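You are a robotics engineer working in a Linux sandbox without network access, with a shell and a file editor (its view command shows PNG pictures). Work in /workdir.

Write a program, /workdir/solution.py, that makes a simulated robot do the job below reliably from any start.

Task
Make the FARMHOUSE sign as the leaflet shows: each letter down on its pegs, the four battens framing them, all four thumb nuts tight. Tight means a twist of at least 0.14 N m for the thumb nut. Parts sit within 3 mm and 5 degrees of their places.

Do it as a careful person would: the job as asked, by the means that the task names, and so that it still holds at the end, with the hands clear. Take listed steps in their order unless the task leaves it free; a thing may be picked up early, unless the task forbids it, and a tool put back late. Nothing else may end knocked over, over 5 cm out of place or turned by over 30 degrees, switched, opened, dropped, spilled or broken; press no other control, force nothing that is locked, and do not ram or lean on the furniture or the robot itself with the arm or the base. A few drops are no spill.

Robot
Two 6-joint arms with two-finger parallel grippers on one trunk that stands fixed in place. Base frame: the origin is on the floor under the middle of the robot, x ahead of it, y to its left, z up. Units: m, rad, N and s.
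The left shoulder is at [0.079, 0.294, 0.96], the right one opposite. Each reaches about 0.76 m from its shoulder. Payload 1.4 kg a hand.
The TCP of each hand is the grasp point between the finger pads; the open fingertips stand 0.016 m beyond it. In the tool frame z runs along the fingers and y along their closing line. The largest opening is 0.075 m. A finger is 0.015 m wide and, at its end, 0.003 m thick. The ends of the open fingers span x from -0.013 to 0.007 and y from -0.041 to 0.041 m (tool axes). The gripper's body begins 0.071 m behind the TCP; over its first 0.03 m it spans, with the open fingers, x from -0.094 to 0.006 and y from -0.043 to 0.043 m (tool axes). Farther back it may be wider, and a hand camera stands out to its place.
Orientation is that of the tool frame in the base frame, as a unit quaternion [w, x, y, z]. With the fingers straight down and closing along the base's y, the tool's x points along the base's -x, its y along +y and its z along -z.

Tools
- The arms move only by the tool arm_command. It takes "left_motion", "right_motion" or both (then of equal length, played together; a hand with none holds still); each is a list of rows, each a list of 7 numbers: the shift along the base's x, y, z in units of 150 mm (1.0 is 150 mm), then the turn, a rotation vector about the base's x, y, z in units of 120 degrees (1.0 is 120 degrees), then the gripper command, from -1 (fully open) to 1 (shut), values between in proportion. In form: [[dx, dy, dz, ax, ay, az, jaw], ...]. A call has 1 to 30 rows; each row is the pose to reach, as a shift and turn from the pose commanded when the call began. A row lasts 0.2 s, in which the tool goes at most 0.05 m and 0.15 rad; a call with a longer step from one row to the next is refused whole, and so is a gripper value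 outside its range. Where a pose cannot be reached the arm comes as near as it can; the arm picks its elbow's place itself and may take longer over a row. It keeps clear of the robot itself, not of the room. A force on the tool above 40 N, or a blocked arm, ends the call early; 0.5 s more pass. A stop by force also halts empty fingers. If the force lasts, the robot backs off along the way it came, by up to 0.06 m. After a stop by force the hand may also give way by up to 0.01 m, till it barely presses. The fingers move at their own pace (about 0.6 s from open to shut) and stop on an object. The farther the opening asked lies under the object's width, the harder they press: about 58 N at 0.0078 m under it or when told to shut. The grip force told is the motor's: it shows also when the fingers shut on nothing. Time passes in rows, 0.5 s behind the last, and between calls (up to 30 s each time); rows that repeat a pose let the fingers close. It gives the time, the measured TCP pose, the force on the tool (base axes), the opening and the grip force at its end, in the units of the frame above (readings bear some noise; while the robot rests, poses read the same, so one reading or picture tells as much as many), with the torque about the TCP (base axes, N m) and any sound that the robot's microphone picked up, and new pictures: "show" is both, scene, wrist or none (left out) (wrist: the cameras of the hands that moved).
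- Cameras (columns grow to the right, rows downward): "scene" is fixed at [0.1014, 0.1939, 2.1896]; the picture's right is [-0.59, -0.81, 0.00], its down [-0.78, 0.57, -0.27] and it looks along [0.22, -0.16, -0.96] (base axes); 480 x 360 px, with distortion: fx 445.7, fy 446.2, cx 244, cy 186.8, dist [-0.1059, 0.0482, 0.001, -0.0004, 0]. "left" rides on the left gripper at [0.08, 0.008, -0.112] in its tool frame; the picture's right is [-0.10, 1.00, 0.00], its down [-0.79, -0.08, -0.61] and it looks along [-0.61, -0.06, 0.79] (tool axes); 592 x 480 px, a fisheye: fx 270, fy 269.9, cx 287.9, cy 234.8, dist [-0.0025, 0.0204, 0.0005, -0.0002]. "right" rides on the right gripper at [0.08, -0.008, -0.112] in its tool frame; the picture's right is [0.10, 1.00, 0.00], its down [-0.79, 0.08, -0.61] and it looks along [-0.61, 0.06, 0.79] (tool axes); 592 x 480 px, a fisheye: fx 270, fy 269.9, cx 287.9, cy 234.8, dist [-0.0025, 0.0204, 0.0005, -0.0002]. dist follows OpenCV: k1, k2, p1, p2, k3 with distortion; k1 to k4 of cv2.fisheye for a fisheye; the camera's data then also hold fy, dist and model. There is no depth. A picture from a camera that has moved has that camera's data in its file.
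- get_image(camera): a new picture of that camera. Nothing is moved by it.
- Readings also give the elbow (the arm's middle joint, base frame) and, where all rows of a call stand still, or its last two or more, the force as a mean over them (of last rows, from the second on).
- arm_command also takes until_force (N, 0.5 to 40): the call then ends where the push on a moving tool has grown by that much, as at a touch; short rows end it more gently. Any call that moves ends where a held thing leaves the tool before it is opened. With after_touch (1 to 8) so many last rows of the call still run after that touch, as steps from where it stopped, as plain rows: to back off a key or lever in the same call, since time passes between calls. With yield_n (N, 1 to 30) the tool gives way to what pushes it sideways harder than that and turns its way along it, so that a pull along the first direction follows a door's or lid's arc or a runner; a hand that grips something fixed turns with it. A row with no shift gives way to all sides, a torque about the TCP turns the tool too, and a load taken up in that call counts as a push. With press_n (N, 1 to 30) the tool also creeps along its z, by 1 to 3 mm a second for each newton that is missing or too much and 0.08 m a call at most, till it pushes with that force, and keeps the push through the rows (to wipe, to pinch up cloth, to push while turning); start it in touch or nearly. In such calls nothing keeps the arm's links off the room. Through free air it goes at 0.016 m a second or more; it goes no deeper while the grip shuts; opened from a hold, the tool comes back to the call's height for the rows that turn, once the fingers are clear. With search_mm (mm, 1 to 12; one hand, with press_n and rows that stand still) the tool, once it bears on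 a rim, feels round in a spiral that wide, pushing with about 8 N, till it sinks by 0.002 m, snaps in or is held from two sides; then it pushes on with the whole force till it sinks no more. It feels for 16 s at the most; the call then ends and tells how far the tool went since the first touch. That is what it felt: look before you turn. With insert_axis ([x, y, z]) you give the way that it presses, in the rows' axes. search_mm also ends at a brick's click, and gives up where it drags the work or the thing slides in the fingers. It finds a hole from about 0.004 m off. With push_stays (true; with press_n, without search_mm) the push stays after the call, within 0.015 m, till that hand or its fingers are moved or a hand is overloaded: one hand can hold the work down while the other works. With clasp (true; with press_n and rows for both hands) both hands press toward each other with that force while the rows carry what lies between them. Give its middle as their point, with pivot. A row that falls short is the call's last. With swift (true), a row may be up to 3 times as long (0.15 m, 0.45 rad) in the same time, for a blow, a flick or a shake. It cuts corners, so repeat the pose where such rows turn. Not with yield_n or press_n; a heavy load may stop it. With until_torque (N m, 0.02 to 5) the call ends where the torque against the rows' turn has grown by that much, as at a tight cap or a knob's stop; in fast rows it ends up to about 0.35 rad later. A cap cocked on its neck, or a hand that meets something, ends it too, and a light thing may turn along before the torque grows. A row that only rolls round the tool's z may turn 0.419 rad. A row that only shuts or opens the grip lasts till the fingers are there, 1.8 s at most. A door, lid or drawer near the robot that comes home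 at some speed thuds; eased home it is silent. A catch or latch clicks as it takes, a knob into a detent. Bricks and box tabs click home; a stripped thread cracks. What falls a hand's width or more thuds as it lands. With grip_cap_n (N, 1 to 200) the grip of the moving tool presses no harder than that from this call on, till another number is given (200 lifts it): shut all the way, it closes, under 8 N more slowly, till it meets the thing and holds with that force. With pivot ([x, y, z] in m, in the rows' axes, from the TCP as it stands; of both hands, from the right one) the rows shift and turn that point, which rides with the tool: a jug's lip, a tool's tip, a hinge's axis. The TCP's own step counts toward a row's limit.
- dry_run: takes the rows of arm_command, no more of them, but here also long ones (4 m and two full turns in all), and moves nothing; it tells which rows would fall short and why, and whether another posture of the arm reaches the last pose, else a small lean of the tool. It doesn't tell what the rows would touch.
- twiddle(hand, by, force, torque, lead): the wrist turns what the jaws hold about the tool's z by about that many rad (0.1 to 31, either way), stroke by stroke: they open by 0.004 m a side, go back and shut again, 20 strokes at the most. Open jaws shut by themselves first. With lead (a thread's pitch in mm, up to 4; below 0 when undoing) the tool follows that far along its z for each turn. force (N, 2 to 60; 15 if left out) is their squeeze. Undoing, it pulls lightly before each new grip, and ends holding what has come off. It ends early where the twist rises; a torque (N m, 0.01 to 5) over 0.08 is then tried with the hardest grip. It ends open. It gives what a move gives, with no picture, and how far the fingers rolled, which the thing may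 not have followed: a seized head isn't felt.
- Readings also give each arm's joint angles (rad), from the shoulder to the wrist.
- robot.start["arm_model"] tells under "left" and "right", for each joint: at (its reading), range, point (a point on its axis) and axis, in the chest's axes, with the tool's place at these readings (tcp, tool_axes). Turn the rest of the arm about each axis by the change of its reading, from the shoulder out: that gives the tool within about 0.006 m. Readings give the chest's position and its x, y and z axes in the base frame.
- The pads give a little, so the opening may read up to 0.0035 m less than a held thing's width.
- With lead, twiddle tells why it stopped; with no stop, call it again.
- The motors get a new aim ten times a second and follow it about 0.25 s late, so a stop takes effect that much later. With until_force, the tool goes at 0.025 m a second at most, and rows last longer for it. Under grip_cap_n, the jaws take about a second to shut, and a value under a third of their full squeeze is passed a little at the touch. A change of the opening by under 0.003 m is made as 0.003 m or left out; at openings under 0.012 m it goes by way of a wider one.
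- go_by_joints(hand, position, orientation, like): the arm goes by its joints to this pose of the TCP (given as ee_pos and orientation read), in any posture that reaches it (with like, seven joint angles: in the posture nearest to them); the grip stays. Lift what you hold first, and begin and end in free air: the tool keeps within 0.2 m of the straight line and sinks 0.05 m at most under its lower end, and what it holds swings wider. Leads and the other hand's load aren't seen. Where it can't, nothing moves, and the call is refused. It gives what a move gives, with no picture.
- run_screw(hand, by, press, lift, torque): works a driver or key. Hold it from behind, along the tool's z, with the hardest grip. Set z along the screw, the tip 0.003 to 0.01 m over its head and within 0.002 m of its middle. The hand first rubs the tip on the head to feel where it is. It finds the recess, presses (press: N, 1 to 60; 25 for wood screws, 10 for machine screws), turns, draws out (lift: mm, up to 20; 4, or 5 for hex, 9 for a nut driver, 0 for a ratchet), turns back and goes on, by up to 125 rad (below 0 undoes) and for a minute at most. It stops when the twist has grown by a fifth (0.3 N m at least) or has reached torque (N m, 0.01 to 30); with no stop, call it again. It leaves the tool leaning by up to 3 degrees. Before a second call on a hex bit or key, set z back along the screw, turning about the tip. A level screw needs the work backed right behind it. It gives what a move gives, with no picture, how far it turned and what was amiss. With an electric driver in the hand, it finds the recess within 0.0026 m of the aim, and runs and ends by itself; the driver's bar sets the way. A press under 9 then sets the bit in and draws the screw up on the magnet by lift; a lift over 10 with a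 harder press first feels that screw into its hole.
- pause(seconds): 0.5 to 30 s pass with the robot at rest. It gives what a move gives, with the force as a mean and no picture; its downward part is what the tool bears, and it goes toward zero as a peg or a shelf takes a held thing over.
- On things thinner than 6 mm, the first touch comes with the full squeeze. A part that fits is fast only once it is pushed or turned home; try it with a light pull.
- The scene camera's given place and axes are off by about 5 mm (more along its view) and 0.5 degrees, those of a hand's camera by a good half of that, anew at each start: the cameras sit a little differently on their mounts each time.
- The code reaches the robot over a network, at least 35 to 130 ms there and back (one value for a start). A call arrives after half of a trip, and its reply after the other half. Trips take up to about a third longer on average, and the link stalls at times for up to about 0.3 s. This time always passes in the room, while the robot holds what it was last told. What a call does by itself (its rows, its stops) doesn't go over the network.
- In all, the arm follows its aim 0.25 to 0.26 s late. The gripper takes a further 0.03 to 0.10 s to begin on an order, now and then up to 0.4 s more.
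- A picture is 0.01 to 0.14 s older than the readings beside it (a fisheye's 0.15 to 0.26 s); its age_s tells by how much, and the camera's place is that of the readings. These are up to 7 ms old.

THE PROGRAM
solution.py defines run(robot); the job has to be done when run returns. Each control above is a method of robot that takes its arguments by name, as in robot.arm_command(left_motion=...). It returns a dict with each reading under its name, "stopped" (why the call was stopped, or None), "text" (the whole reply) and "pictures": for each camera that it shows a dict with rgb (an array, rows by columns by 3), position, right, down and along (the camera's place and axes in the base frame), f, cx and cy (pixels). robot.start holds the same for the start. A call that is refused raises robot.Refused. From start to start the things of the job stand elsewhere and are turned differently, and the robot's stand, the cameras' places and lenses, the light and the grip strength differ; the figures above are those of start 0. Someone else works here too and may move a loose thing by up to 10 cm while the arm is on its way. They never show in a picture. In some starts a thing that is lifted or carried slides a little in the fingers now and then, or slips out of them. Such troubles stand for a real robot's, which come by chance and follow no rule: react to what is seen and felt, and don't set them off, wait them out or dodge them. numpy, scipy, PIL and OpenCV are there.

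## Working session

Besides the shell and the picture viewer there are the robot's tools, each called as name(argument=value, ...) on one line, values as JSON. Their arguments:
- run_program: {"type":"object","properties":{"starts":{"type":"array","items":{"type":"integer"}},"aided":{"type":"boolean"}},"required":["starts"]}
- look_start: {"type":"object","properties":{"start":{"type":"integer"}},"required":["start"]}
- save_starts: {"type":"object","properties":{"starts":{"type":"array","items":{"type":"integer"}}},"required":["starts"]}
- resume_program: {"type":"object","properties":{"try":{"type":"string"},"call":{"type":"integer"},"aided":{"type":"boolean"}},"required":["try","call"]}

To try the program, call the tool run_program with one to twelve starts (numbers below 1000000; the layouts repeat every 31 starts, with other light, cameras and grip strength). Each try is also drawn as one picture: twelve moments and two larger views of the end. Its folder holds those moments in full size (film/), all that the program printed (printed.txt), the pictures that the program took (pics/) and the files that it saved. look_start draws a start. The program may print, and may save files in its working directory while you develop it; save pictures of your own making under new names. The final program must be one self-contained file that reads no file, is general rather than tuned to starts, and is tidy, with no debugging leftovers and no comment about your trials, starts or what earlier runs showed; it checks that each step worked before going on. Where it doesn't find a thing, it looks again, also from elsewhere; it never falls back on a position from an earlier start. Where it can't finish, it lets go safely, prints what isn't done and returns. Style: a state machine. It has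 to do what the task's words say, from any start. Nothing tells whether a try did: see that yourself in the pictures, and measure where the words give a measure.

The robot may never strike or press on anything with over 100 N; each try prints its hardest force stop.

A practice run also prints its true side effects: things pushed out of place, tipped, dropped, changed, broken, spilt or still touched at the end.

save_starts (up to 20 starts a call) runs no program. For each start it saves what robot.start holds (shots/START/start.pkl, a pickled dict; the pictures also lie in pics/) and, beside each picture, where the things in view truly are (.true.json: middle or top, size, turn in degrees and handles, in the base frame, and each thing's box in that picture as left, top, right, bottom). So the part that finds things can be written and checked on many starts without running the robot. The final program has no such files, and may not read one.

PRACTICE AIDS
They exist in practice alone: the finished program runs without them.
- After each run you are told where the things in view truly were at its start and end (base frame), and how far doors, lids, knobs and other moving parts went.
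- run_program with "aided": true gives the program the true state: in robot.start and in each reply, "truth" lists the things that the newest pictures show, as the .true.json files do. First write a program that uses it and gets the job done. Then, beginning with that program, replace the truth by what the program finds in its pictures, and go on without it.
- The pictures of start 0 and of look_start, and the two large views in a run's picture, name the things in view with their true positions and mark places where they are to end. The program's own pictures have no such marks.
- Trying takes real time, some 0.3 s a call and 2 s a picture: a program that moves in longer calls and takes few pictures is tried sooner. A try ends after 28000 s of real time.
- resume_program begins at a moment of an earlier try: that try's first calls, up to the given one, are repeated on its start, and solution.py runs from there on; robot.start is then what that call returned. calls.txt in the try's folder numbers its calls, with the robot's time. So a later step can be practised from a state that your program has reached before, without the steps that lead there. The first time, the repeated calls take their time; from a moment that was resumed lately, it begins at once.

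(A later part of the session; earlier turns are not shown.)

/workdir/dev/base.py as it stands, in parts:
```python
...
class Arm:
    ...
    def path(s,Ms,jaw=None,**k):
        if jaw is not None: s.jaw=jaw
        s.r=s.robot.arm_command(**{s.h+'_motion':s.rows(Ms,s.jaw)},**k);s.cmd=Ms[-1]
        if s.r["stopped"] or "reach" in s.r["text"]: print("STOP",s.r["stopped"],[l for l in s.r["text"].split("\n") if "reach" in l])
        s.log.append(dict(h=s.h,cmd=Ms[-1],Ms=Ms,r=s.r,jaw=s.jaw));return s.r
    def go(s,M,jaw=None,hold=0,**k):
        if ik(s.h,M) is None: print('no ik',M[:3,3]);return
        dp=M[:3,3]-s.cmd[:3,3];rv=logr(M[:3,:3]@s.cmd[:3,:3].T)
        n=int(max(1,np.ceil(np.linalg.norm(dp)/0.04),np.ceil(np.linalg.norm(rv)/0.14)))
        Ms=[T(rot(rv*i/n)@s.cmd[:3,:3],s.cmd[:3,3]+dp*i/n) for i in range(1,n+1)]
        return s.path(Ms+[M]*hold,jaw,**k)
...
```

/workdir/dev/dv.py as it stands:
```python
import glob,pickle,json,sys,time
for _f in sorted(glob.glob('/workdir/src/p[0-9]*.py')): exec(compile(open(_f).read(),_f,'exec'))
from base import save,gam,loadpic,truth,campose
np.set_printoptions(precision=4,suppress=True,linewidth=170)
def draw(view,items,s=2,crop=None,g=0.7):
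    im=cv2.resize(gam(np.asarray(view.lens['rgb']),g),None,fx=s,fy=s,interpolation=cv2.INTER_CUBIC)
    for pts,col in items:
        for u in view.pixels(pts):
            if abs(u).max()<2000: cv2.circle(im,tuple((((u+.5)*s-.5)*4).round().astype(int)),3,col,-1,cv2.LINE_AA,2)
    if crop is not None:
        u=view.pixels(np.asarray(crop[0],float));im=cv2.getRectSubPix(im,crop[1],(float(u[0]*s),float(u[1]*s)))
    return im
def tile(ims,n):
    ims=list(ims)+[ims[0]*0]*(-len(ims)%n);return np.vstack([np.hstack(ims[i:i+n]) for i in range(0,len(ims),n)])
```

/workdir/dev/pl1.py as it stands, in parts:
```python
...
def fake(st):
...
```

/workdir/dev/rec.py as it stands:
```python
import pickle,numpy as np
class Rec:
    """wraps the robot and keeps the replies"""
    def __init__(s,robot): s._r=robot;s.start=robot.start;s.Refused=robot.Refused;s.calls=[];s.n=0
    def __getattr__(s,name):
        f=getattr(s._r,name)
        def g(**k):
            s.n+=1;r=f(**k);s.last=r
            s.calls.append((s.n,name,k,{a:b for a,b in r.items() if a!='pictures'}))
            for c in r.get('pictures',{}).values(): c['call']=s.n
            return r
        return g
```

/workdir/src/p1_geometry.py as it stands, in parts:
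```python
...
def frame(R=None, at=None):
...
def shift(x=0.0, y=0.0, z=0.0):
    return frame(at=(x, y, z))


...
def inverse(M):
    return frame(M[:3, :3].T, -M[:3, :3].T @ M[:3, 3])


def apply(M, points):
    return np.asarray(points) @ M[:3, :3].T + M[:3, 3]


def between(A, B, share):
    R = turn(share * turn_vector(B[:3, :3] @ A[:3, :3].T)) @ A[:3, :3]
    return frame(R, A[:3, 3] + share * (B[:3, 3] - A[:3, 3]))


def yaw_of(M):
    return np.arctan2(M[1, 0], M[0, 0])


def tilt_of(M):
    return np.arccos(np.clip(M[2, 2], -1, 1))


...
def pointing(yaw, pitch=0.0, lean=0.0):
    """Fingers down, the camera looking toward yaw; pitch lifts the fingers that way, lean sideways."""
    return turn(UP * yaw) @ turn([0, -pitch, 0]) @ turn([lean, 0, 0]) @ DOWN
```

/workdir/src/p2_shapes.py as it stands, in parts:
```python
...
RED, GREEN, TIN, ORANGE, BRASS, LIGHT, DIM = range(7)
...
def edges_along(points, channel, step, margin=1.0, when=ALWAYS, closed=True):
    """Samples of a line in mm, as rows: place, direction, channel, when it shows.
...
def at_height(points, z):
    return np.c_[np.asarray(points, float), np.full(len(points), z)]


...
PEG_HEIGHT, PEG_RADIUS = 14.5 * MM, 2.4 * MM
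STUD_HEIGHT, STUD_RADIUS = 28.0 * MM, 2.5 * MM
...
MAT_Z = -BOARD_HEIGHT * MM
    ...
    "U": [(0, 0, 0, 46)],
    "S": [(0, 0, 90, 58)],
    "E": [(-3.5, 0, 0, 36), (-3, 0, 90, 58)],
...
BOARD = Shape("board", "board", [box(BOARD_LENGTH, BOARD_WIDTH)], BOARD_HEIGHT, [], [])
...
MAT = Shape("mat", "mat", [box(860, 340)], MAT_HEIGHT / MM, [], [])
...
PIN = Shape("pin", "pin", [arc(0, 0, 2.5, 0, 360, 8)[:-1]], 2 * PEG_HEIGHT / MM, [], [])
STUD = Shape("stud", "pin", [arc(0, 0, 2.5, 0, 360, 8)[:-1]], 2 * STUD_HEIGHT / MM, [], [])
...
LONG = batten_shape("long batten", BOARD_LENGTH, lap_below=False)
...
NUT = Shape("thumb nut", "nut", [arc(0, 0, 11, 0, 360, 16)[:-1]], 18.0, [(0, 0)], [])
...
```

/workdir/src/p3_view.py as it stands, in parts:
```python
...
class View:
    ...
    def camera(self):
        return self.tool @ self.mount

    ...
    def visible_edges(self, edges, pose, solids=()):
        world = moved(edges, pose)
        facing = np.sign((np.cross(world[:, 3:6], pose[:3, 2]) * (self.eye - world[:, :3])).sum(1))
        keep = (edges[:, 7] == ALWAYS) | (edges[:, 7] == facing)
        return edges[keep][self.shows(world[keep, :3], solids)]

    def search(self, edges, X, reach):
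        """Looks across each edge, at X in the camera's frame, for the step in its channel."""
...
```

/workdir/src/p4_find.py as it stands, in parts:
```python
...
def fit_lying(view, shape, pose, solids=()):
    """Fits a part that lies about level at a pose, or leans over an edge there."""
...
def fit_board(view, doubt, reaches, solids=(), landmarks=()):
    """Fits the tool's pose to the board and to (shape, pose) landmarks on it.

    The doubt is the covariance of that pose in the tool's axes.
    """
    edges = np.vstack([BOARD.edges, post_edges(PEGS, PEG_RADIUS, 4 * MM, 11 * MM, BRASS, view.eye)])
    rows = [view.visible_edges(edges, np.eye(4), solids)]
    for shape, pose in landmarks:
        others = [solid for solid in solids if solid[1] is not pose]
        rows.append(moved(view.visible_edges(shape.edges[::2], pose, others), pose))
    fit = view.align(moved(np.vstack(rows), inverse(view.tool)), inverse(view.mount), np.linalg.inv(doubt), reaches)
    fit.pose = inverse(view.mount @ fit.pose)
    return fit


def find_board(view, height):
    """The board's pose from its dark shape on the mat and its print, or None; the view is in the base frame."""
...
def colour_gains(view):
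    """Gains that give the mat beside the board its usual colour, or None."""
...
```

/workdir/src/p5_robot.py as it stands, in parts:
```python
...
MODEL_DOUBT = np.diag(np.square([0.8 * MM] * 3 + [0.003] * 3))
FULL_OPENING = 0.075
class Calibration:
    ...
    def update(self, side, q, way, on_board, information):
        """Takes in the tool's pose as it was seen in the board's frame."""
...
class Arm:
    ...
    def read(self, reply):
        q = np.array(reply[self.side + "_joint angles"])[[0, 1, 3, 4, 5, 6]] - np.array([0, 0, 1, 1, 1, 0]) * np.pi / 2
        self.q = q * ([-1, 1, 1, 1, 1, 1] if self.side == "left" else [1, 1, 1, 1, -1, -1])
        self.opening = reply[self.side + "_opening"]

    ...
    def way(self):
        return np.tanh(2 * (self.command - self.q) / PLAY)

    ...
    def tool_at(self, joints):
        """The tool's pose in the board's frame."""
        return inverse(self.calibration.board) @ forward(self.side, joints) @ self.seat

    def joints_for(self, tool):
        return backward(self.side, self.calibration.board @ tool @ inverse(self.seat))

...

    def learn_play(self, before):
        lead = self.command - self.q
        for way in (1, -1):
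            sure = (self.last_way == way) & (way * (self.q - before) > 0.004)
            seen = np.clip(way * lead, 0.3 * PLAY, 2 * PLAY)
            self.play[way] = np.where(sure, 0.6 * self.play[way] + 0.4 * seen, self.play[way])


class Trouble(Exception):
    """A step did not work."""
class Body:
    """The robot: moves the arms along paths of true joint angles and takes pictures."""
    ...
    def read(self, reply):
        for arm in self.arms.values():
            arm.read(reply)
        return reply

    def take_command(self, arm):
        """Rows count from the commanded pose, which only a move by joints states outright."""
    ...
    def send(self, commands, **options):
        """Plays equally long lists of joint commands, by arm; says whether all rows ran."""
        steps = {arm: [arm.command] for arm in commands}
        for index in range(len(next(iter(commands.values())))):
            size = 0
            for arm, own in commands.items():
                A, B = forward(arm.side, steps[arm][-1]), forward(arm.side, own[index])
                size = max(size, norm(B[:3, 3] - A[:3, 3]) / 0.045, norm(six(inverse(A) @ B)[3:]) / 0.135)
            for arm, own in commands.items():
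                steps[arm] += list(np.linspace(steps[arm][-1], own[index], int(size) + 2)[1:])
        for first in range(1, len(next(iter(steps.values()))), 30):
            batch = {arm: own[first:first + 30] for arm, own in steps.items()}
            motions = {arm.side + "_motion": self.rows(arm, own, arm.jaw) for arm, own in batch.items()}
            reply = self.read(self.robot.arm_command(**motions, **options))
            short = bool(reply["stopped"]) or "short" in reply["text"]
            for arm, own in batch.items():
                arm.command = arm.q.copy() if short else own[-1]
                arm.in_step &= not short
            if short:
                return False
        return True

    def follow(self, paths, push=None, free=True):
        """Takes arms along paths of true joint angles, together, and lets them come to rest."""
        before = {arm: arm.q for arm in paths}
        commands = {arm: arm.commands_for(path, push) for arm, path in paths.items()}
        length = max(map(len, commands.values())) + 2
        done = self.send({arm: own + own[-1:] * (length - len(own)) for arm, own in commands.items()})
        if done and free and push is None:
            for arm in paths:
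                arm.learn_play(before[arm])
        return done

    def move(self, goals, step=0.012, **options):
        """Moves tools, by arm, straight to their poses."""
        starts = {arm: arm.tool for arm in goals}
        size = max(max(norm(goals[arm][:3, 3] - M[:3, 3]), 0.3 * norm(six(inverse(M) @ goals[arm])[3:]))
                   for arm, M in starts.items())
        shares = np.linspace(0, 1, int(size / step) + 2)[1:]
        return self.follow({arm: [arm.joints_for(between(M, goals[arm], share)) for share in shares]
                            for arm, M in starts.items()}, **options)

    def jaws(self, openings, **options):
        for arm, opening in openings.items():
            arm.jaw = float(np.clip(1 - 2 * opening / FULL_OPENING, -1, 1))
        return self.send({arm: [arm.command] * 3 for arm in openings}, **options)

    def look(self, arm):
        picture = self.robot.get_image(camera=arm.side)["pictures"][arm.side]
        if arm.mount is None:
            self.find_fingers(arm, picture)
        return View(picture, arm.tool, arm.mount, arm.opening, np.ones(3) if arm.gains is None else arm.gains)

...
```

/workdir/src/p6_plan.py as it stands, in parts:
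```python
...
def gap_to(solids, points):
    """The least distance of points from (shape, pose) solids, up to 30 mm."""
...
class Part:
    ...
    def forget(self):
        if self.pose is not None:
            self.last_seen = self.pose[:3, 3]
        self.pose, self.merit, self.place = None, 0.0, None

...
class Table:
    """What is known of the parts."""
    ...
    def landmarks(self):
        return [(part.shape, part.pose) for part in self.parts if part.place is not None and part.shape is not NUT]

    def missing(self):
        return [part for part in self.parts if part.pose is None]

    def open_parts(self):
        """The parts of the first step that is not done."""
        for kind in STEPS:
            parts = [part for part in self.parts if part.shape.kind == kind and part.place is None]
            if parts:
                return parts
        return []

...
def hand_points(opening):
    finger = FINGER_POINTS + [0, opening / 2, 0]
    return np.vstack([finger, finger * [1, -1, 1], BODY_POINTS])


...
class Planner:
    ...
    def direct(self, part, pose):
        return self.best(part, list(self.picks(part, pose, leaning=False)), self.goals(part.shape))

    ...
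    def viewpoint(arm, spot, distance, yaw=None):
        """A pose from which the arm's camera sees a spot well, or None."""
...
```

```bash
cd /workdir; python3 - <<'E'
p='src/p2_shapes.py';s=open(p).read()
s=s.replace('"S": [(0, 0, 90, 58)],','"S": [(0, 0, 90, 58), (0, 14, 0, 45), (0, -14, 0, 45)],')
open(p,'w').write(s)
p='src/p5_robot.py';s=open(p).read()
s=s.replace('''range(1, len(next(iter(steps.values()))), 30):
            batch = {arm: own[first:first + 30]''','''range(1, len(next(iter(steps.values()))), 22):
            batch = {arm: own[first:first + 22]''')
s=s.replace('''    def learn_play(self''','''    def line(self, start, goal, step=0.012):
        """The true joint angles along a straight move of the tool."""
        size = max(norm(goal[:3, 3] - start[:3, 3]), 0.3 * norm(six(inverse(start) @ goal)[3:]))
        return [self.joints_for(between(start, goal, share)) for share in np.linspace(0, 1, int(size / step) + 2)[1:]]

    def learn_play(self''')
s=s.replace('''        """Takes arms along paths of true joint angles, together, and lets them come to rest."""
''','''        """Takes arms along paths of true joint angles, together, and lets them come to rest."""
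        for arm in paths:
            if not arm.in_step:
                self.take_command(arm)
''')
s=s.replace('''        done = self.send({arm: own + own[-1:] * (length - len(own)) for arm, own in commands.items()})
        if done and free and push is None:
            for arm in paths:
                arm.learn_play(before[arm])
        return done
''','''        self.send({arm: own + own[-1:] * (length - len(own)) for arm, own in commands.items()})
        if free and push is None:
            for arm in paths:
                arm.learn_play(before[arm])
''')
s=s.replace('''"""Plays equally long lists of joint commands, by arm; says whether all rows ran."""''','''"""Plays equally long lists of joint commands, by arm."""''')
s=s.replace('''            if short:
                return False
        return True
''','''            if short:
                raise Trouble("the move ended early: " + (reply["stopped"] or "out of reach"))
''')
s=s.replace('''        return self.follow({arm: [arm.joints_for(between(M, goals[arm], share)) for share in shares]
                            for arm, M in starts.items()}, **options)
''','''        self.follow({arm: [arm.joints_for(between(M, goals[arm], share)) for share in shares]
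                     for arm, M in starts.items()}, **options)

    def relax(self, arms):
        """Takes the push out of arms, so that they stay where they are when the fingers let go."""
        self.send({arm: [arm.q + (arm.play[1] - arm.play[-1]) / 2] * 2 for arm in arms})
''')
s=s.replace('return self.send({arm: [arm.command] * 3 for arm in openings}, **options)','self.send({arm: [arm.command] * 3 for arm in openings}, **options)')
open(p,'w').write(s)
E
cat > src/p7_cell.py <<'E'
# ---------------------------------------------------------------- looking and moving over the table

IN_HAND = np.array([3 * MM, 3 * MM, 3 * MM, 0.1, 0.1, 0.1])
SURVEY = [(0.1, -0.125), (0.28, -0.125), (0.41, -0.06), (0.41, 0.08), (0.36, 0.22), (0.17, 0.15), (0.2, 0.28),
          (0.5, 0.18), (0.5, -0.1), (0.0, 0.0), (0.2, 0.0)]


def outward(arm):
    """The sign of the board's x on this arm's side."""
    return -1 if arm.side == "left" else 1


class Cell:
    """The robot at its table: pictures tied to the board, and moves that keep clear of things."""

    def __init__(self, robot):
        self.body = Body(robot)
        self.calibration = self.body.calibration
        self.arms = list(self.body.arms.values())
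        self.table = Table()
        self.planner = Planner(self.table, self.arms)
        self.parked = set()
        self.load, self.held = None, {}

    def see(self, arm, learn=True):
        """A picture, with its tool's pose fitted to the board where that is in sight."""
        view = self.body.look(arm)
        doubt = self.calibration.doubt(arm.side, arm.q, arm.way)
        if np.trace(doubt[3:, 3:]) > 0.03 ** 2:
            view.tool = self.calibration.board @ arm.tool
            board = find_board(view, self.calibration.state[2])
            view.tool = arm.tool if board is None else inverse(board) @ view.tool
            doubt = doubt if board is None else 100 * MODEL_DOUBT
        if arm in self.held:
            self.load.pose = view.tool @ self.held[arm]
        fit = fit_board(view, 4 * doubt, (8, 5, 3, 2, 2), self.table.solids(), self.table.landmarks())
        view.tied = fit.share > 0.6 and fit.count > 80
        if view.tied:
            view.tool = fit.pose
            if learn:
                self.calibration.update(arm.side, arm.q, arm.way, fit.pose, fit.information)
            if arm.gains is None:
                arm.gains = colour_gains(view)
        view.to_arm = inverse(view.tool) @ arm.tool
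        return view

    def measure(self, view, part, pose, spread=None):
        """Fits a part near a pose; gives None if it is not there."""
        shape, others = part.shape, self.table.solids(but=part)
        if shape is NUT:
            fit = view.fit(nut_edges, pose, [0.01, 0.01, 0.004, 0.01, 0.01, 0.01], (6, 4, 3, 2, 2), others)
        elif spread is None:
            fit = fit_lying(view, shape, pose, others)
        else:
            fit = view.fit(shape.edges, pose, spread, (7, 4, 2, 2), others)
        return fit if fit.share > 0.72 and fit.count > 25 else None

    def check_neighbours(self, view, part):
        """Measures the loose parts in sight near a part again, and forgets those that are gone."""
        for other in self.table.parts:
            if other is part or other.pose is None or other.place is not None or other.shape in (LONG, NUT):
                continue
            if norm(other.pose[:3, 3] - part.pose[:3, 3]) < 0.1:
                shown = view.visible_edges(other.shape.edges, other.pose, self.table.solids(but=other))
                if len(shown) > (0.8 if other.shape.kind == "letter" else 0.4) * len(other.shape.edges):
                    fit = self.measure(view, other, other.pose)
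                    if fit:
                        other.pose = fit.pose

    def outline(self, arm):
        """Points of the hand and of what it holds, in the tool's frame."""
        points = hand_points(arm.opening)
        if arm not in self.held:
            return points
        rim = edges_along(at_height(self.load.shape.loops[0], -self.load.shape.height / MM / 2), TIN, 6.0, 0.0)
        return np.vstack([points, apply(self.held[arm], rim[:, :3])])

    def route(self, arm, goal):
        """True joint angles that lead up, across and down to a pose."""
        points, solids = self.outline(arm), self.table.solids(but=self.load) + PINS
        for height in (28 * MM, 42 * MM, 60 * MM) if arm in self.held else (60 * MM,):
            def raised(tool):
                return shift(z=max(height - apply(tool, points)[:, 2].min(), 0)) @ tool

            start, end = arm.joints_for(raised(arm.tool)), arm.joints_for(raised(goal))
            count = int(np.abs((end - start) * [4, 4, 3, 1.5, 1.5, 1]).max() / 0.125) + 2
            tools = [raised(arm.tool_at(joints)) for joints in np.linspace(start, end, count)]
            if min(gap_to(solids, apply(tool, points)) for tool in tools) > 10 * MM:
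                break
        across = [arm.joints_for(tool) for tool in tools]
        return arm.line(arm.tool, tools[0], 0.02) + across + across[-1:] + arm.line(tools[-1], goal, 0.02)

    def travel(self, goals):
        """Takes arms to their poses, after the arm that has none has made way."""
        for arm in self.arms:
            if arm not in goals:
                self.park(arm)
        self.parked -= set(goals)
        self.body.follow({arm: self.route(arm, goal) for arm, goal in goals.items()})

    def park(self, arm):
        if arm not in self.parked:
            rest = inverse(self.calibration.board) @ frame(pointing(0), (0.33, -0.41 * outward(arm), 0.94))
            self.body.follow({arm: self.route(arm, rest)})
            self.parked.add(arm)

    def look_at(self, arm, spot, distance, yaw=None):
        tool = self.planner.viewpoint(arm, np.asarray(spot), distance, yaw)
        if tool is None:
            return None
        self.travel({arm: tool})
        return self.see(arm)
E
cat > src/p8_job.py <<'E'
# ---------------------------------------------------------------- the job

ENGAGE = {"letter": PEG_HEIGHT, "short batten": STUD_HEIGHT, "long batten": STUD_HEIGHT - LONG.height / 2}
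MOST_FAILURES = 8


class Job:
    """The state machine: each state is a method that returns the next one."""

    def __init__(self, robot):
        self.robot = robot
        self.cell = Cell(robot)
        self.body, self.table, self.planner = self.cell.body, self.cell.table, self.cell.planner
        self.plan = None
        self.attempts = 0
        self.troubles = 0

    def run(self, state):
        while state:
            try:
                state = state()
            except (Trouble, self.robot.Refused) as trouble:
                print(f"{state.__name__}: {trouble}")
                self.troubles += 1
                state = self.recover if self.troubles < 60 else None

    def wake(self):
        """Finds the board with each hand's camera."""
        for arm in self.cell.arms:
            self.body.take_command(arm)
            for x, y in ((0.33, 0.15), (0.4, 0.1), (0.28, 0.1)):
                if self.cell.see(arm).tied:
                    break
                self.cell.travel({arm: inverse(self.cell.calibration.board)
                                  @ frame(pointing(0), (x, -y * outward(arm), 0.97))})
            else:
                print("The board is not in sight.")
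                return self.finish
        return self.calibrate

    def calibrate(self):
        """Looks at the board in several postures, which tells how far each arm's readings are off."""
        for arm in self.cell.arms:
            side = outward(arm)
            for x, distance, yaw in ((0.18, 0.28, 0), (0.2, 0.22, 55), (0.12, 0.2, -30), (0.18, 0.2, 90)):
                self.cell.look_at(arm, (side * x, -0.01, 0), distance, (90 + side * yaw) * DEG)
        return self.survey

    def survey(self):
        """Looks over the table until no part is missing."""
        for spots in (SURVEY[:6], SURVEY[6:]):
            for arm in self.cell.arms[::-1]:
                for x, y in spots:
                    spot = (outward(arm) * x, y, MAT_Z)
                    view = self.table.missing() and self.cell.look_at(arm, spot, 0.22)
                    if view:
                        self.table.search(view, spot, 0.14)
        return self.choose

    def seek(self):
        """Looks for the missing parts where they were last seen, then everywhere."""
        for part in self.table.missing():
            for distance, yaw in ((0.26, None), (0.22, 30 * DEG), (0.22, 150 * DEG)):
                if part.pose is None and part.last_seen is not None:
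                    spot = np.r_[part.last_seen[:2], MAT_Z]
                    arm = min(self.cell.arms, key=lambda arm: -outward(arm) * spot[0])
                    view = self.cell.look_at(arm, spot, distance, yaw)
                    for floor in (MAT_Z, 8 * MM):
                        if view and part.pose is None:
                            self.table.search(view, spot, 0.15, floor)
            part.last_seen = None
        return self.survey if any(part.pose is None for part in self.table.open_parts()) else self.choose

    def choose(self):
        """Picks the next part of the present step and plans its way."""
        parts = self.table.open_parts()
        if not parts or max(part.failures for part in parts) > MOST_FAILURES or parts[0].shape is NUT:
            return self.finish
        known = [part for part in parts if part.pose is not None]
        if len(known) < len(parts):
            for part in parts:
                part.failures += 2 * (part.pose is None)
            return self.seek
        known.sort(key=lambda part: part.pose[1, 3] if part.shape is LONG else abs(PLACES[part.shape][0][0, 3]))
        for part in known:
            self.plan = self.planner.direct(part, part.pose)
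            if self.plan and self.plan.cost < 2:
                return self.approach
        self.plan = min(filter(None, map(self.planner.plan, known)), key=lambda plan: plan.cost, default=None)
        return self.approach if self.plan else self.finish

    def approach(self):
        """Brings the open hands over the part and measures it from there."""
        part, holds = self.plan.part, self.plan.holds
        planned = part.pose
        self.cell.travel({arm: planned @ shift(z=HOVER) @ hold.coming for arm, hold in holds.items()})
        self.body.jaws({arm: hold.opening for arm, hold in holds.items()})
        for height in (12 * MM, 0):
            goals = {}
            for arm, hold in holds.items():
                view = self.cell.see(arm)
                fit = self.cell.measure(view, part, part.pose)
                if not fit:
                    part.forget()
                    raise Trouble(f"the {part.shape.name} is not where it was")
                part.pose = fit.pose
                if height:
                    self.cell.check_neighbours(view, part)
                change = six(inverse(planned @ hold.coming) @ part.pose @ hold.coming)
                if norm(change[:3]) > 12 * MM or norm(change[3:]) > 10 * DEG:
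                    raise Trouble(f"the {part.shape.name} lies otherwise than planned")
                goals[arm] = part.pose @ shift(z=height + 7 * MM * bool(height)) @ hold.coming @ view.to_arm
            self.body.move(goals, 0.007)
        return self.grip

    def grip(self):
        """Shuts the fingers, lifts the part a little and measures how it sits in them."""
        part, holds = self.plan.part, self.plan.holds
        self.body.jaws(dict.fromkeys(holds, 0.0))
        if any(abs(arm.opening - hold.width) > 8 * MM for arm, hold in holds.items()):
            raise Trouble(f"the fingers missed the {part.shape.name}")
        self.cell.load = part
        self.cell.held = {arm: inverse(hold.tool) for arm, hold in holds.items()}
        self.body.move({arm: shift(z=25 * MM) @ arm.tool for arm in holds}, 0.01, free=False)
        for arm in holds:
            self.measure_load(arm)
        self.attempts = 0
        return self.carry

    def measure_load(self, arm):
        """A picture, and in it the pose of the part that the arm holds."""
        cell, part = self.cell, self.cell.load
        view = cell.see(arm, learn=len(cell.held) == 1)
        pose = view.tool @ cell.held[arm]
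        fit = cell.measure(view, part, pose, IN_HAND) or cell.measure(view, part, pose)
        if not fit:
            raise Trouble(f"the {part.shape.name} does not show in the fingers")
        part.pose, cell.held[arm] = fit.pose, inverse(view.tool) @ fit.pose
        return view

    def carry(self):
        """Takes the part over its goal."""
        plan, held = self.plan, self.cell.held
        height = 10 * MM + (0 if plan.place is None else ENGAGE[plan.part.shape.kind])
        goals = {arm: shift(z=height) @ plan.goal @ inverse(held[arm]) for arm in held}
        if len(held) == 1:
            self.cell.travel(goals)
        else:
            rise = STUD_HEIGHT + 10 * MM + LONG.height / 2
            self.body.move({arm: shift(z=rise - (arm.tool @ held[arm] @ shift(inverse(held[arm])[0, 3]))[2, 3]) @ arm.tool
                            for arm in held}, 0.01, free=False)
            self.body.move({arm: shift(z=rise - height - plan.goal[2, 3]) @ goal for arm, goal in goals.items()}, 0.015, free=False)
        return self.lay_down if plan.place is None else self.align

    def lay_down(self):
        """Sets the part down at its stop on the mat."""
        held = self.cell.held
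        for height in (6 * MM, 0):
            views = {arm: self.measure_load(arm) for arm in held}
            self.body.move({arm: shift(z=height) @ self.plan.goal @ inverse(held[arm]) @ views[arm].to_arm
                            for arm in held}, 0.005, free=False)
        return self.release

    def holes_of(self, arm):
        """The lower ends of the holes that this arm has to mind, in the part's frame."""
        shape = self.cell.load.shape
        holes = at_height(shape.holes, 0 if shape is LONG else -shape.height / 2)
        return holes[apply(self.cell.held[arm], holes)[:, :2].__abs__().max(1) < 0.15]

    def align(self):
        """Steers the holes over their pegs or studs, just above the tips."""
        held = self.cell.held
        aim = shift(z=ENGAGE[self.plan.part.shape.kind] + 3 * MM) @ self.plan.goal
        for step in range(8):
            paths, worst = {}, 0.0
            for arm in held:
                view, holes = self.measure_load(arm), self.holes_of(arm)
                pose = view.tool @ held[arm]
                errors = apply(aim, holes) - apply(pose, holes)
                off, above = norm(errors[:, :2], axis=1).max(), -errors[:, 2].mean()
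                if off > 3 * MM or abs(above) > 1.8 * MM or tilt_of(pose) > 2.5 * DEG:
                    higher = shift(z=4 * MM * (off > 5 * MM))
                    paths[arm] = arm.line(arm.tool, higher @ aim @ inverse(held[arm]) @ view.to_arm, 0.005)
                    worst = np.inf
                else:
                    paths[arm] = [arm.trimmed(apply(held[arm], holes), errors)]
                    worst = max(worst, off)
            if worst < (0.5 + 0.08 * step) * MM:
                return self.insert
            self.body.follow(paths, free=len(held) == 1)
        raise Trouble("the holes do not come over their pins")

    def insert(self):
        """Lowers the part onto its pins and pushes it home."""
        held, goal = self.cell.held, self.plan.goal
        starts = {arm: arm.tool for arm in held}
        self.body.move({arm: shift(z=-10 * MM) @ tool for arm, tool in starts.items()}, 0.003, free=False)
        if max(arm.tool[2, 3] - tool[2, 3] for arm, tool in starts.items()) > -7 * MM:
            self.attempts += 1
            self.body.move({arm: shift(z=3 * MM) @ tool for arm, tool in starts.items()}, 0.005, free=False)
            if self.attempts > 4:
                raise Trouble(f"the {self.plan.part.shape.name} does not go onto its pins")
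            return self.align
        drop = ENGAGE[self.plan.part.shape.kind] + 3 * MM
        self.body.move({arm: shift(z=-drop) @ tool for arm, tool in starts.items()}, 0.004, push=-6 * UP)
        return self.release

    def release(self):
        """Lets go and draws the hands up."""
        cell, arms = self.cell, list(self.cell.held)
        self.body.relax(arms)
        self.body.jaws({arm: min(arm.opening + 8 * MM, FULL_OPENING) for arm in arms})
        cell.load.pose = self.plan.goal
        cell.load, cell.held = None, {}
        self.body.move({arm: shift(z=HOVER) @ arm.tool for arm in arms}, 0.01)
        return self.check

    def check(self):
        """Measures where the part has come to lie."""
        part, goal, seated = self.plan.part, self.plan.goal, True
        for arm in self.plan.holds:
            view = self.cell.see(arm)
            fit = self.cell.measure(view, part, goal)
            if not fit:
                part.forget()
                raise Trouble(f"the {part.shape.name} does not show where it was put")
            part.pose = fit.pose
            holes = at_height(part.shape.holes, 0)
            holes = holes[norm(apply(goal, holes) - view.tool[:3, 3], axis=1) < 0.2]
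            seated &= norm(apply(fit.pose, holes) - apply(goal, holes), axis=1).max(initial=0) < 2.5 * MM
        if self.plan.place is not None:
            if not seated:
                raise Trouble(f"the {part.shape.name} is not down on its place")
            part.pose, part.place = goal, self.plan.place
        return self.choose

    def recover(self):
        """Puts down what is held and frees the hands."""
        cell = self.cell
        if self.plan:
            self.plan.part.failures += 1
        if cell.held and min(arm.opening for arm in cell.held) > 8 * MM:
            return self.finish
        if cell.load:
            cell.load.forget()
        cell.load, cell.held = None, {}
        for arm in cell.arms:
            if arm not in cell.parked:
                if arm.jaw > 0.9:
                    self.body.jaws({arm: min(arm.opening + 10 * MM, FULL_OPENING)})
                self.body.move({arm: shift(z=HOVER) @ arm.tool})
        return self.choose

    def finish(self):
        """Clears the hands and tells what is not done."""
        for arm in self.cell.arms:
            self.cell.park(arm)
        left = [part.shape.name for part in self.table.parts if part.place is None]
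        print("Not done: " + ", ".join(left) if left else "The sign is finished.")
        return None


def run(robot):
    job = Job(robot)
    job.run(job.wake)
E
python3 - <<'E'
p='/workdir/src/p5_robot.py';s=open(p).read()
s=s.replace('''    def learn_play(self''','''    def trimmed(self, points, shifts):
        """True joint angles at which the wrist alone has shifted points of the tool sideways."""
        joints = self.joints
        before = apply(self.tool_at(joints), points)
        J = np.transpose([(apply(self.tool_at(joints + step), points) - before)[:, :2].ravel() / 1e-4
                          for step in 1e-4 * np.eye(6)[3:]])
        return joints + np.r_[0, 0, 0, np.linalg.solve(J.T @ J + 0.012 ** 2 * np.eye(3), J.T @ shifts[:, :2].ravel())]

    def learn_play(self''')
open(p,'w').write(s)
E
cat > dev/harness.py <<'E'
"""dev wrapper: logs, checkpoints, resume"""
import sys,os,io,traceback,copyreg
import dv
from dv import *
from rec import Rec
class Pk(pickle.Pickler):
    def persistent_id(s,o):
        if isinstance(o,Rec): return 'robot'
        if isinstance(o,Shape): return 'shape:'+o.name
        if isinstance(o,np.ndarray) and o.shape==(4,4):
            for sh,ps in PLACES.items():
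                for i,p in enumerate(ps):
                    if p is o: return 'place:%s:%d'%(sh.name,i)
SH={s.name:s for s in list(PLACES)+[BOARD,MAT,PIN,STUD]}
def dumps(o): f=io.BytesIO();Pk(f).dump(o);return f.getvalue()
def loads(b,robot=None):
    class Un(pickle.Unpickler):
        def persistent_load(s,i):
            if i=='robot': return robot
            a=i.split(':');return SH[a[1]] if a[0]=='shape' else PLACES[SH[a[1]]][int(a[2])]
    return Un(io.BytesIO(b)).load()
LOG=[];ST=['',None]
def note(*a):
    open('trace.txt','a').write(' '.join(str(x) for x in a)+'\n')
def mm(v,d=1): return '('+','.join('%.*f'%(d,x*1000) for x in np.ravel(v))+')'
def install(R):
    see0=Cell.see;meas0=Cell.measure;fb0=dv.fit_board;last={}
    def fb(*a,**k): last['f']=fb0(*a,**k);return last['f']
    dv.fit_board=fb
    def see(s,arm,*a,**k):
        before=arm.tool;v=see0(s,arm,*a,**k);f=last['f'];v.n=R.n
        LOG.append(dict(n=R.n,state=ST[0],side=arm.side,tool=v.tool,model=before,mount=arm.mount,gains=arm.gains,opening=arm.opening,q=arm.q,cmd=arm.command,board=s.calibration.board,tied=v.tied,fits=[],solids=[(a.name,b) for a,b in s.table.solids()]))
        note('  see',R.n,arm.side[0],'%.2f/%d'%(f.share,f.count),mm(f.pose[:3,3]-before[:3,3]),'o%.1f'%(arm.opening*1e3));return v
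    def meas(s,view,part,pose,*a,**k):
        f=meas0(s,view,part,pose,*a,**k);LOG[-1]['fits'].append((part.shape.name,pose,f and f.pose));j=ST[1]
        if j.plan and part is j.plan.part:
            if f is None: note('    fit',part.shape.name,'none')
            else:
                ref=j.plan.goal if ST[0] in('align','check','insert','lay_down') else pose
                h=at_height(part.shape.holes,-part.shape.height/2);h=h[norm(apply(ref,h)-view.tool[:3,3],axis=1)<.25]
                note('    fit',part.shape.name,'%.2f/%d'%(f.share,f.count),*[mm(x) for x in apply(f.pose,h)-apply(ref,h)],'tilt%.1f'%(tilt_of(f.pose)/DEG))
        return f
    Cell.see=see;Cell.measure=meas
def find_checkpoint(robot):
    t=robot.start['t']
    for f in sorted(glob.glob('/workdir/runs/*/ck.pkl'))[::-1]:
        try: C=pickle.load(open(f,'rb'))
        except Exception: continue
        for n,(tt,q,state,b) in sorted(C.items())[::-1]:
            if abs(tt-t)<1e-3 and np.allclose(q,robot.start['left_joint angles']+robot.start['right_joint angles'],atol=2e-3): return n,state,b
def main(robot,stop=None,first=None,hook=None):
    R=Rec(robot);R.last=robot.start;install(R);CK={}
    if robot.start['t']>0:
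        n,name,b=find_checkpoint(robot);job=loads(b,R);R.n=n;state=getattr(job,first or name);print('resumed',n,name)
    else: job=Job(R);state=job.wake
    ST[1]=job;t0=time.time()
    def wrapstate(name):
        f=getattr(Job,name)
        def g(s):
            ST[0]=name;r=R.last;CK[R.n]=(r['t'],list(r['left_joint angles'])+list(r['right_joint angles']),name,dumps(s))
            pl=s.plan;extra=''
            if name=='approach': extra='%s %s cost%.1f at%s yaw%.0f tilt%.0f '%(pl.part.shape.name,'stop' if pl.place is None else '',pl.cost,mm(pl.part.pose[:3,3],0),yaw_of(pl.part.pose)/DEG,tilt_of(pl.part.pose)/DEG)+' '.join('%s w%.0f o%.0f p%.0f l%.0f'%(a.side,h.width*1e3,h.opening*1e3,np.arcsin(h.tool[2,0])/-DEG,h.lean/DEG) for a,h in pl.holds.items())
            note(name,R.n,'t%.0f'%r['t'],'rt%.0f'%(time.time()-t0),extra)
            if name=='choose': flush()
            if stop and stop(s,name): return None
            try: return f(s)
            except Exception as e: note('!!',type(e).__name__,e,R.n);raise
        g.__name__=name;setattr(Job,name,g)
    def flush():
        pickle.dump(CK,open('ck.pkl','wb'));pickle.dump((LOG,R.calls),open('log.pkl','wb'))
    for name in dv.STATES if hasattr(dv,'STATES') else [k for k,f in vars(Job).items() if callable(f) and f.__code__.co_argcount==1 and not k.startswith('_') and 'return self.' in (__import__('inspect').getsource(f)) or k=='finish']: wrapstate(name)
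    try:
        if hook: hook(job,R)
        else: job.run(getattr(job,state.__name__))
    finally:
        r=R.last;CK[R.n]=(r['t'],list(r['left_joint angles'])+list(r['right_joint angles']),'choose',dumps(job));flush()
        note('end',R.n,'board',job.cell.calibration.state[:4])
E
cat > solution.py <<'E'
import sys; sys.path.insert(0,'/workdir/dev')
import harness
def run(robot):
    harness.main(robot,stop=lambda j,n: n=='choose' and (sum(p.place is not None for p in j.table.parts)>=3 or j.troubles>2))
E
cd dev; python3 -c "
import harness
from harness import *
print([k for k,f in vars(Job).items() if callable(f) and f.__code__.co_argcount==1 and not k.startswith('_') and 'return self.' in (__import__('inspect').getsource(f)) or k=='finish'])
from pl1 import *
tb,arms,P=fake(9);t=time.time()
for x,y in SURVEY+[(.18,0)]:
    M=P.viewpoint(arms[0],np.array([-x,y,-.01]),.22);print(x,y,None if M is None else (M[:3,3].round(3),round(np.arcsin(M[2,0])/-DEG),(arms[0].joints_for(M)/DEG).round()))
print(time.time()-t)
"; ls ../runs/010_start0/pics | head
```

```text
['wake', 'calibrate', 'survey', 'seek', 'choose', 'approach', 'grip', 'carry', 'lay_down', 'align', 'insert', 'release', 'check', 'recover', 'finish']
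0.1 -0.125 (array([-0.082, -0.111,  0.083]), -10, array([-36.,  62., -43.,  -9.,  -1.,   6.]))
0.28 -0.125 (array([-0.272, -0.104,  0.083]), -10, array([ -8.,  43.,  -7., -26.,  -1.,   8.]))
0.41 -0.06 (array([-0.402, -0.039,  0.083]), -10, array([  8.,  60., -39., -11.,   1.,  -8.]))
0.41 0.08 (array([-0.432,  0.076,  0.083]), -10, array([ 18.,  65., -48., -18., -10., 102.]))
0.36 0.22 (array([-0.352,  0.124,  0.102]), 35, array([  2.,  50., -24., -61.,  -1.,  -2.]))
0.17 0.15 (array([-0.211,  0.063,  0.102]), 35, array([-11.,  40.,  -6., -68., -11., -15.]))
0.2 0.28 (array([-0.192,  0.13 ,  0.14 ]), 35, array([-15.,  58., -46., -46.,   9.,  13.]))
0.5 0.18 (array([-0.492,  0.084,  0.102]), 35, array([ 19.,  47., -18., -62., -11., -15.]))
0.5 -0.1 (array([-0.504, -0.078,  0.083]), -10, array([ 26.,  58., -34., -13.,  -1.,   4.]))
0.0 0.0 (array([ 0.004, -0.022,  0.083]), -10, array([ -46.,   68.,  -54.,  -16.,   10., -104.]))
0.2 0.0 (array([-0.195, -0.007,  0.085]), 5, array([-18.,  54., -32., -27.,  -1., -12.]))
0.18 0 (array([-0.175, -0.007,  0.085]), 5, array([-20.,  56., -36., -26.,  -1., -10.]))
0.23093676567077637
000_left.json
000_left.png
000_right.json
000_right.png
000_scene.json
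000_scene.png
008_left.json
008_left.png
010_left.json
010_left.png
```

run_program(starts=[0,9])

```text
start 0: the program ran to its end; ended at 139 s after 242 calls; force stops 0; side effects: none; picture: runs/011_start0/film.png
truly, at the start (base frame, m): short batten middle [0.357, 0.276, 0.747], turned -176.0 degrees; tin f letter middle [0.359, 0.346, 0.747], turned -106.0 degrees; tin a letter middle [0.292, 0.166, 0.746], turned -94.0 degrees; long batten middle [0.574, -0.093, 0.747], turned -90.0 degrees; tin r letter middle [0.481, 0.33, 0.746], turned 19.0 degrees; tin h letter middle [0.258, -0.02, 0.746], turned -164.0 degrees; short batten middle [0.572, -0.472, 0.747], turned -47.0 degrees; tin o letter middle [0.302, -0.501, 0.746], turned -9.0 degrees; tin u letter middle [0.292, -0.415, 0.746], turned -93.0 degrees; long batten middle [0.524, -0.073, 0.747], turned -90.0 degrees; tin s letter middle [0.27, -0.183, 0.746], turned -122.0 degrees; tin e letter middle [0.274, -0.272, 0.746], turned 67.0 degrees; tin m letter middle [0.299, 0.089, 0.746], turned -152.0 degrees; thumb nut middle [0.585, 0.27, 0.747], turned 115.0 degrees; thumb nut middle [0.623, -0.237, 0.739], turned 11.0 degrees; thumb nut middle [0.596, 0.365, 0.739], turned -70.0 degrees
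truly, at the end (base frame, m): short batten middle [0.357, 0.276, 0.747], turned -176.0 degrees; tin f letter middle [0.359, 0.346, 0.747], turned -106.0 degrees; tin a letter middle [0.292, 0.166, 0.746], turned -94.0 degrees; long batten middle [0.574, -0.093, 0.747], turned -90.0 degrees; tin r letter middle [0.481, 0.33, 0.746], turned 19.0 degrees; tin h letter middle [0.258, -0.02, 0.746], turned -164.0 degrees; short batten middle [0.572, -0.472, 0.747], turned -47.0 degrees; tin o letter middle [0.302, -0.501, 0.746], turned -9.0 degrees; tin u letter middle [0.292, -0.415, 0.746], turned -93.0 degrees; long batten middle [0.524, -0.073, 0.747], turned -90.0 degrees; tin s letter middle [0.27, -0.183, 0.746], turned -122.0 degrees; tin e letter middle [0.274, -0.272, 0.746], turned 67.0 degrees; tin m letter middle [0.299, 0.089, 0.746], turned -152.0 degrees; thumb nut middle [0.585, 0.27, 0.747], turned 115.0 degrees; thumb nut middle [0.623, -0.237, 0.739], turned 11.0 degrees; thumb nut middle [0.596, 0.365, 0.739], turned -70.0 degrees
 the move ended early: out of reach
recover: the move ended early: out of reach
recover: the move ended early: out of reach
recover: the move ended early: out of reach
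recover: the move ended early: out of reach
recover: the move ended early: out of reach
recover: the move ended early: out of reach
recover: the move ended early: out of reach
recover: the move ended early: out of reach
recover: the move ended early: out of reach
recover: the move ended early: out of reach
recover: the move ended early: out of reach
recover: the move ended early: out of reach
recover: the move ended early: out of reach
recover: the move ended early: out of reach
recover: the move ended early: out of reach
recover: the move ended early: out of reach
recover: the move ended early: out of reach
recover: the move ended early: out of reach
recover: the move ended early: out of reach
recover: the move ended early: out of reach
recover: the move ended early: out of reach
recover: the move ended early: out of reach
recover: the move ended early: out of reach
recover: the move ended early: out of reach
recover: the move ended early: out of reach
recover: the move ended early: out of reach
recover: the move ended early: out of reach
recover: the move ended early: out of reach
recover: the move ended early: out of reach
recover: the move ended early: out of reach
recover: the move ended early: out of reach
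recover: the move ended early: out of reach
recover: the move ended early: out of reach
recover: the move ended early: out of reach
recover: the move ended early: out of reach
recover: the move ended early: out of reach
recover: the move ended early: out of reach
recover: the move ended early: out of reach
recover: the move ended early: out of reach
recover: the move ended early: out of reach
recover: the move ended early: out of reach
recover: the move ended early: out of reach
recover: the move ended early: out of reach
recover: the move ended early: out of reach
recover: the move ended early: out of reach
recover: the move ended early: out of reach
recover: the move ended early: out of reach
recover: the move ended early: out of reach
recover: the move ended early: out of reach
recover: the move ended early: out of reach
recover: the move ended early: out of reach
recover: the move ended early: out of reach
recover: the move ended early: out of reach
recover: the move ended early: out of reach
recover: the move ended early: out of reach
recover: the move ended early: out of reach

start 9: the program crashed; ended at 4 s after 6 calls; force stops 0; side effects: none; picture: runs/011_start9/film.png
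truly, at the start (base frame, m): short batten middle [0.374, 0.329, 0.747], turned 107.0 degrees; tin f letter middle [0.36, 0.138, 0.746], turned -51.0 degrees; tin a letter middle [0.392, 0.216, 0.746], turned -94.0 degrees; long batten middle [0.674, -0.043, 0.747], turned -90.0 degrees; tin r letter middle [0.522, 0.383, 0.746], turned -135.0 degrees; tin h letter middle [0.392, 0.05, 0.746], turned -85.0 degrees; short batten middle [0.621, -0.477, 0.746], turned 71.0 degrees; tin o letter middle [0.366, -0.197, 0.746], turned 129.0 degrees; tin u letter middle [0.38, -0.273, 0.746], turned -99.0 degrees; long batten middle [0.717, -0.126, 0.739], turned -91.0 degrees; tin s letter middle [0.392, -0.116, 0.746], turned -86.0 degrees; tin e letter middle [0.472, -0.46, 0.746], turned 138.0 degrees; tin m letter middle [0.373, -0.041, 0.746], turned 107.0 degrees; thumb nut middle [0.779, 0.274, 0.739], turned -52.0 degrees; thumb nut middle [0.614, -0.341, 0.747], turned 2.0 degrees; thumb nut middle [0.467, 0.319, 0.747], turned 166.0 degrees
truly, at the end (base frame, m): short batten middle [0.374, 0.329, 0.747], turned 107.0 degrees; tin f letter middle [0.36, 0.138, 0.746], turned -51.0 degrees; tin a letter middle [0.392, 0.216, 0.746], turned -94.0 degrees; long batten middle [0.674, -0.043, 0.747], turned -90.0 degrees; tin r letter middle [0.522, 0.383, 0.746], turned -135.0 degrees; tin h letter middle [0.392, 0.05, 0.746], turned -85.0 degrees; short batten middle [0.621, -0.477, 0.746], turned 71.0 degrees; tin o letter middle [0.366, -0.197, 0.746], turned 129.0 degrees; tin u letter middle [0.38, -0.273, 0.746], turned -99.0 degrees; long batten middle [0.717, -0.126, 0.739], turned -91.0 degrees; tin s letter middle [0.392, -0.116, 0.746], turned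 -86.0 degrees; tin e letter middle [0.472, -0.46, 0.746], turned 138.0 degrees; tin m letter middle [0.373, -0.041, 0.746], turned 107.0 degrees; thumb nut middle [0.779, 0.274, 0.739], turned -52.0 degrees; thumb nut middle [0.614, -0.341, 0.747], turned 2.0 degrees; thumb nut middle [0.467, 0.319, 0.747], turned 166.0 degrees
elf.calibration.state[2])
  File "/workdir/src/p4_find.py", line 181, in find_board
    dark = (ramp(g / np.percentile(g[seen], 70), 0.75, 0.5) * ramp(r / g, 1.9, 1.6) - 0.5) * seen
                     ~~~~~~~~~~~~~^^^^^^^^^^^^^
    return _quantile_unchecked(
        a, q, axis, out, overwrite_input, method, keepdims, weights)
    return _ureduce(a,
                    func=_quantile_ureduce_func,
    ...<5 lines>...
                    overwrite_input=overwrite_input,
                    method=method)
    r = func(a, **kwargs)
    result = _quantile(arr,
                       quantiles=q,
    ...<2 lines>...
                       out=out,
                       weights=wgt)
    slices_having_nans = np.isnan(arr[-1, ...])
                                  ~~~^^^^^^^^^
IndexError: index -1 is out of bounds for axis 0 with size 0

During handling of the above exception, another exception occurred:

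Traceback (most recent call last):
  File "solution.py", line 4, in run
    harness.main(robot,stop=lambda j,n: n=='choose' and (sum(p.place is not None for p in j.table.parts)>=3 or j.troubles>2))
    ~~~~~~~~~~~~^^^^^^^^^^^^^^^^^^^^^^^^^^^^^^^^^^^^^^^^^^^^^^^^^^^^^^^^^^^^^^^^^^^^^^^^^^^^^^^^^^^^^^^^^^^^^^^^^^^^^^^^^^^^^
  File "/workdir/dev/harness.py", line 76, in main
    r=R.last;CK[R.n]=(r['t'],list(r['left_joint angles'])+list(r['right_joint angles']),'choose',dumps(job));flush()
                      ~^^^^^
KeyError: 't'
```

```bash
cd /workdir; sed -i 's/    fit.pose = inverse(view.mount @ fit.pose)/    fit.pose = view.tool @ inverse(view.mount @ fit.pose)/' src/p4_find.py
sed -i "s/r=f(\*\*k);s.last=r/r=f(**k);s.last=r if 'left_joint angles' in r and 't' in r else s.last/" dev/rec.py
python3 - <<'E'
p='/workdir/dev/harness.py';s=open(p).read()
s=s.replace("    ST[1]=job;t0=time.time()","    ST[1]=job;t0=time.time();dv.print=lambda *a:note('PRINT',*a)")
open(p,'w').write(s)
E
head -30 runs/011_start0/trace.txt; python3 -c "
import pickle;L,C=pickle.load(open('runs/011_start0/log.pkl','rb'));print([ (c[0],c[1],list(c[3])[:5]) for c in C[:4]]);print([c[3]['text'] for c in C if c[1]=='arm_command'][-1][:900])"
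```

```text
wake 0 t0 rt0 
  see 3 l 0.98/1172 (188.3,101.3,-204.0) o75.0
  see 6 r 0.00/0 (1355.2,-179.4,32.3) o75.0
!! Trouble the move ended early: out of reach 7
recover 7 t7 rt13 
!! Trouble the move ended early: out of reach 10
recover 10 t10 rt16 
!! Trouble the move ended early: out of reach 14
recover 14 t12 rt19 
!! Trouble the move ended early: out of reach 18
recover 18 t14 rt22 
!! Trouble the move ended early: out of reach 22
recover 22 t16 rt25 
!! Trouble the move ended early: out of reach 26
recover 26 t18 rt27 
!! Trouble the move ended early: out of reach 30
recover 30 t21 rt30 
!! Trouble the move ended early: out of reach 34
recover 34 t23 rt32 
!! Trouble the move ended early: out of reach 38
recover 38 t25 rt35 
!! Trouble the move ended early: out of reach 42
recover 42 t27 rt37 
!! Trouble the move ended early: out of reach 46
recover 46 t30 rt40 
!! Trouble the move ended early: out of reach 50
recover 50 t32 rt43 
!! Trouble the move ended early: out of reach 54
recover 54 t34 rt45 
!! Trouble the move ended early: out of reach 58
[(1, 'go_by_joints', ['stopped', 'text', 't', 'left_ee_pos', 'left_orientation']), (2, 'pause', ['stopped', 'text', 't', 'left_ee_pos', 'left_orientation']), (3, 'get_image', ['stopped', 'text', 'taken']), (4, 'go_by_joints', ['stopped', 'text', 't', 'left_ee_pos', 'left_orientation'])]
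t: 139.0
left_ee_pos: [0.2909, 0.2335, 1.0149]
left_orientation: [-0.031, 0.013, 0.999, 0.016]
left_force: [6.5, -2.3, 3.0]
left_moment: [0.0, -0.06, 0.04]
left_opening: 0.075
left_grasp_force: 0.1
left_joint angles: [0.251, 0.11, 0.0, 1.583, 1.517, 1.588, 0.225]
left_elbow: [0.107, 0.288, 1.222]
left hand out of reach, approached as far as the arm can: row 1 (row 1: joint 4 at its end (1 is at the shoulder); short by 0.011 m and 0.035 rad)
right_ee_pos: [0.2528, -0.1009, 1.0277]
right_orientation: [0.005, -0.01, 1.0, 0.019]
right_force: [0.7, 0.3, 0.0]
right_moment: [0.04, -0.03, -0.03]
right_opening: 0.075
right_grasp_force: 0.0
right_joint angles: [0.689, 0.131, 0.0, 1.496, 1.484, 1.548, 0.67]
right_elbow: [0.1021, -0.265, 1.222]
left joints allow a turn about the tool's z of: [1.745, -1.222]
chest position: [-0.0, -0.0, 0.9598]
chest axes: [[1.0, 0.0, 0.0], [0.0, 1.0, 0.0], [0.0, 0.0
```

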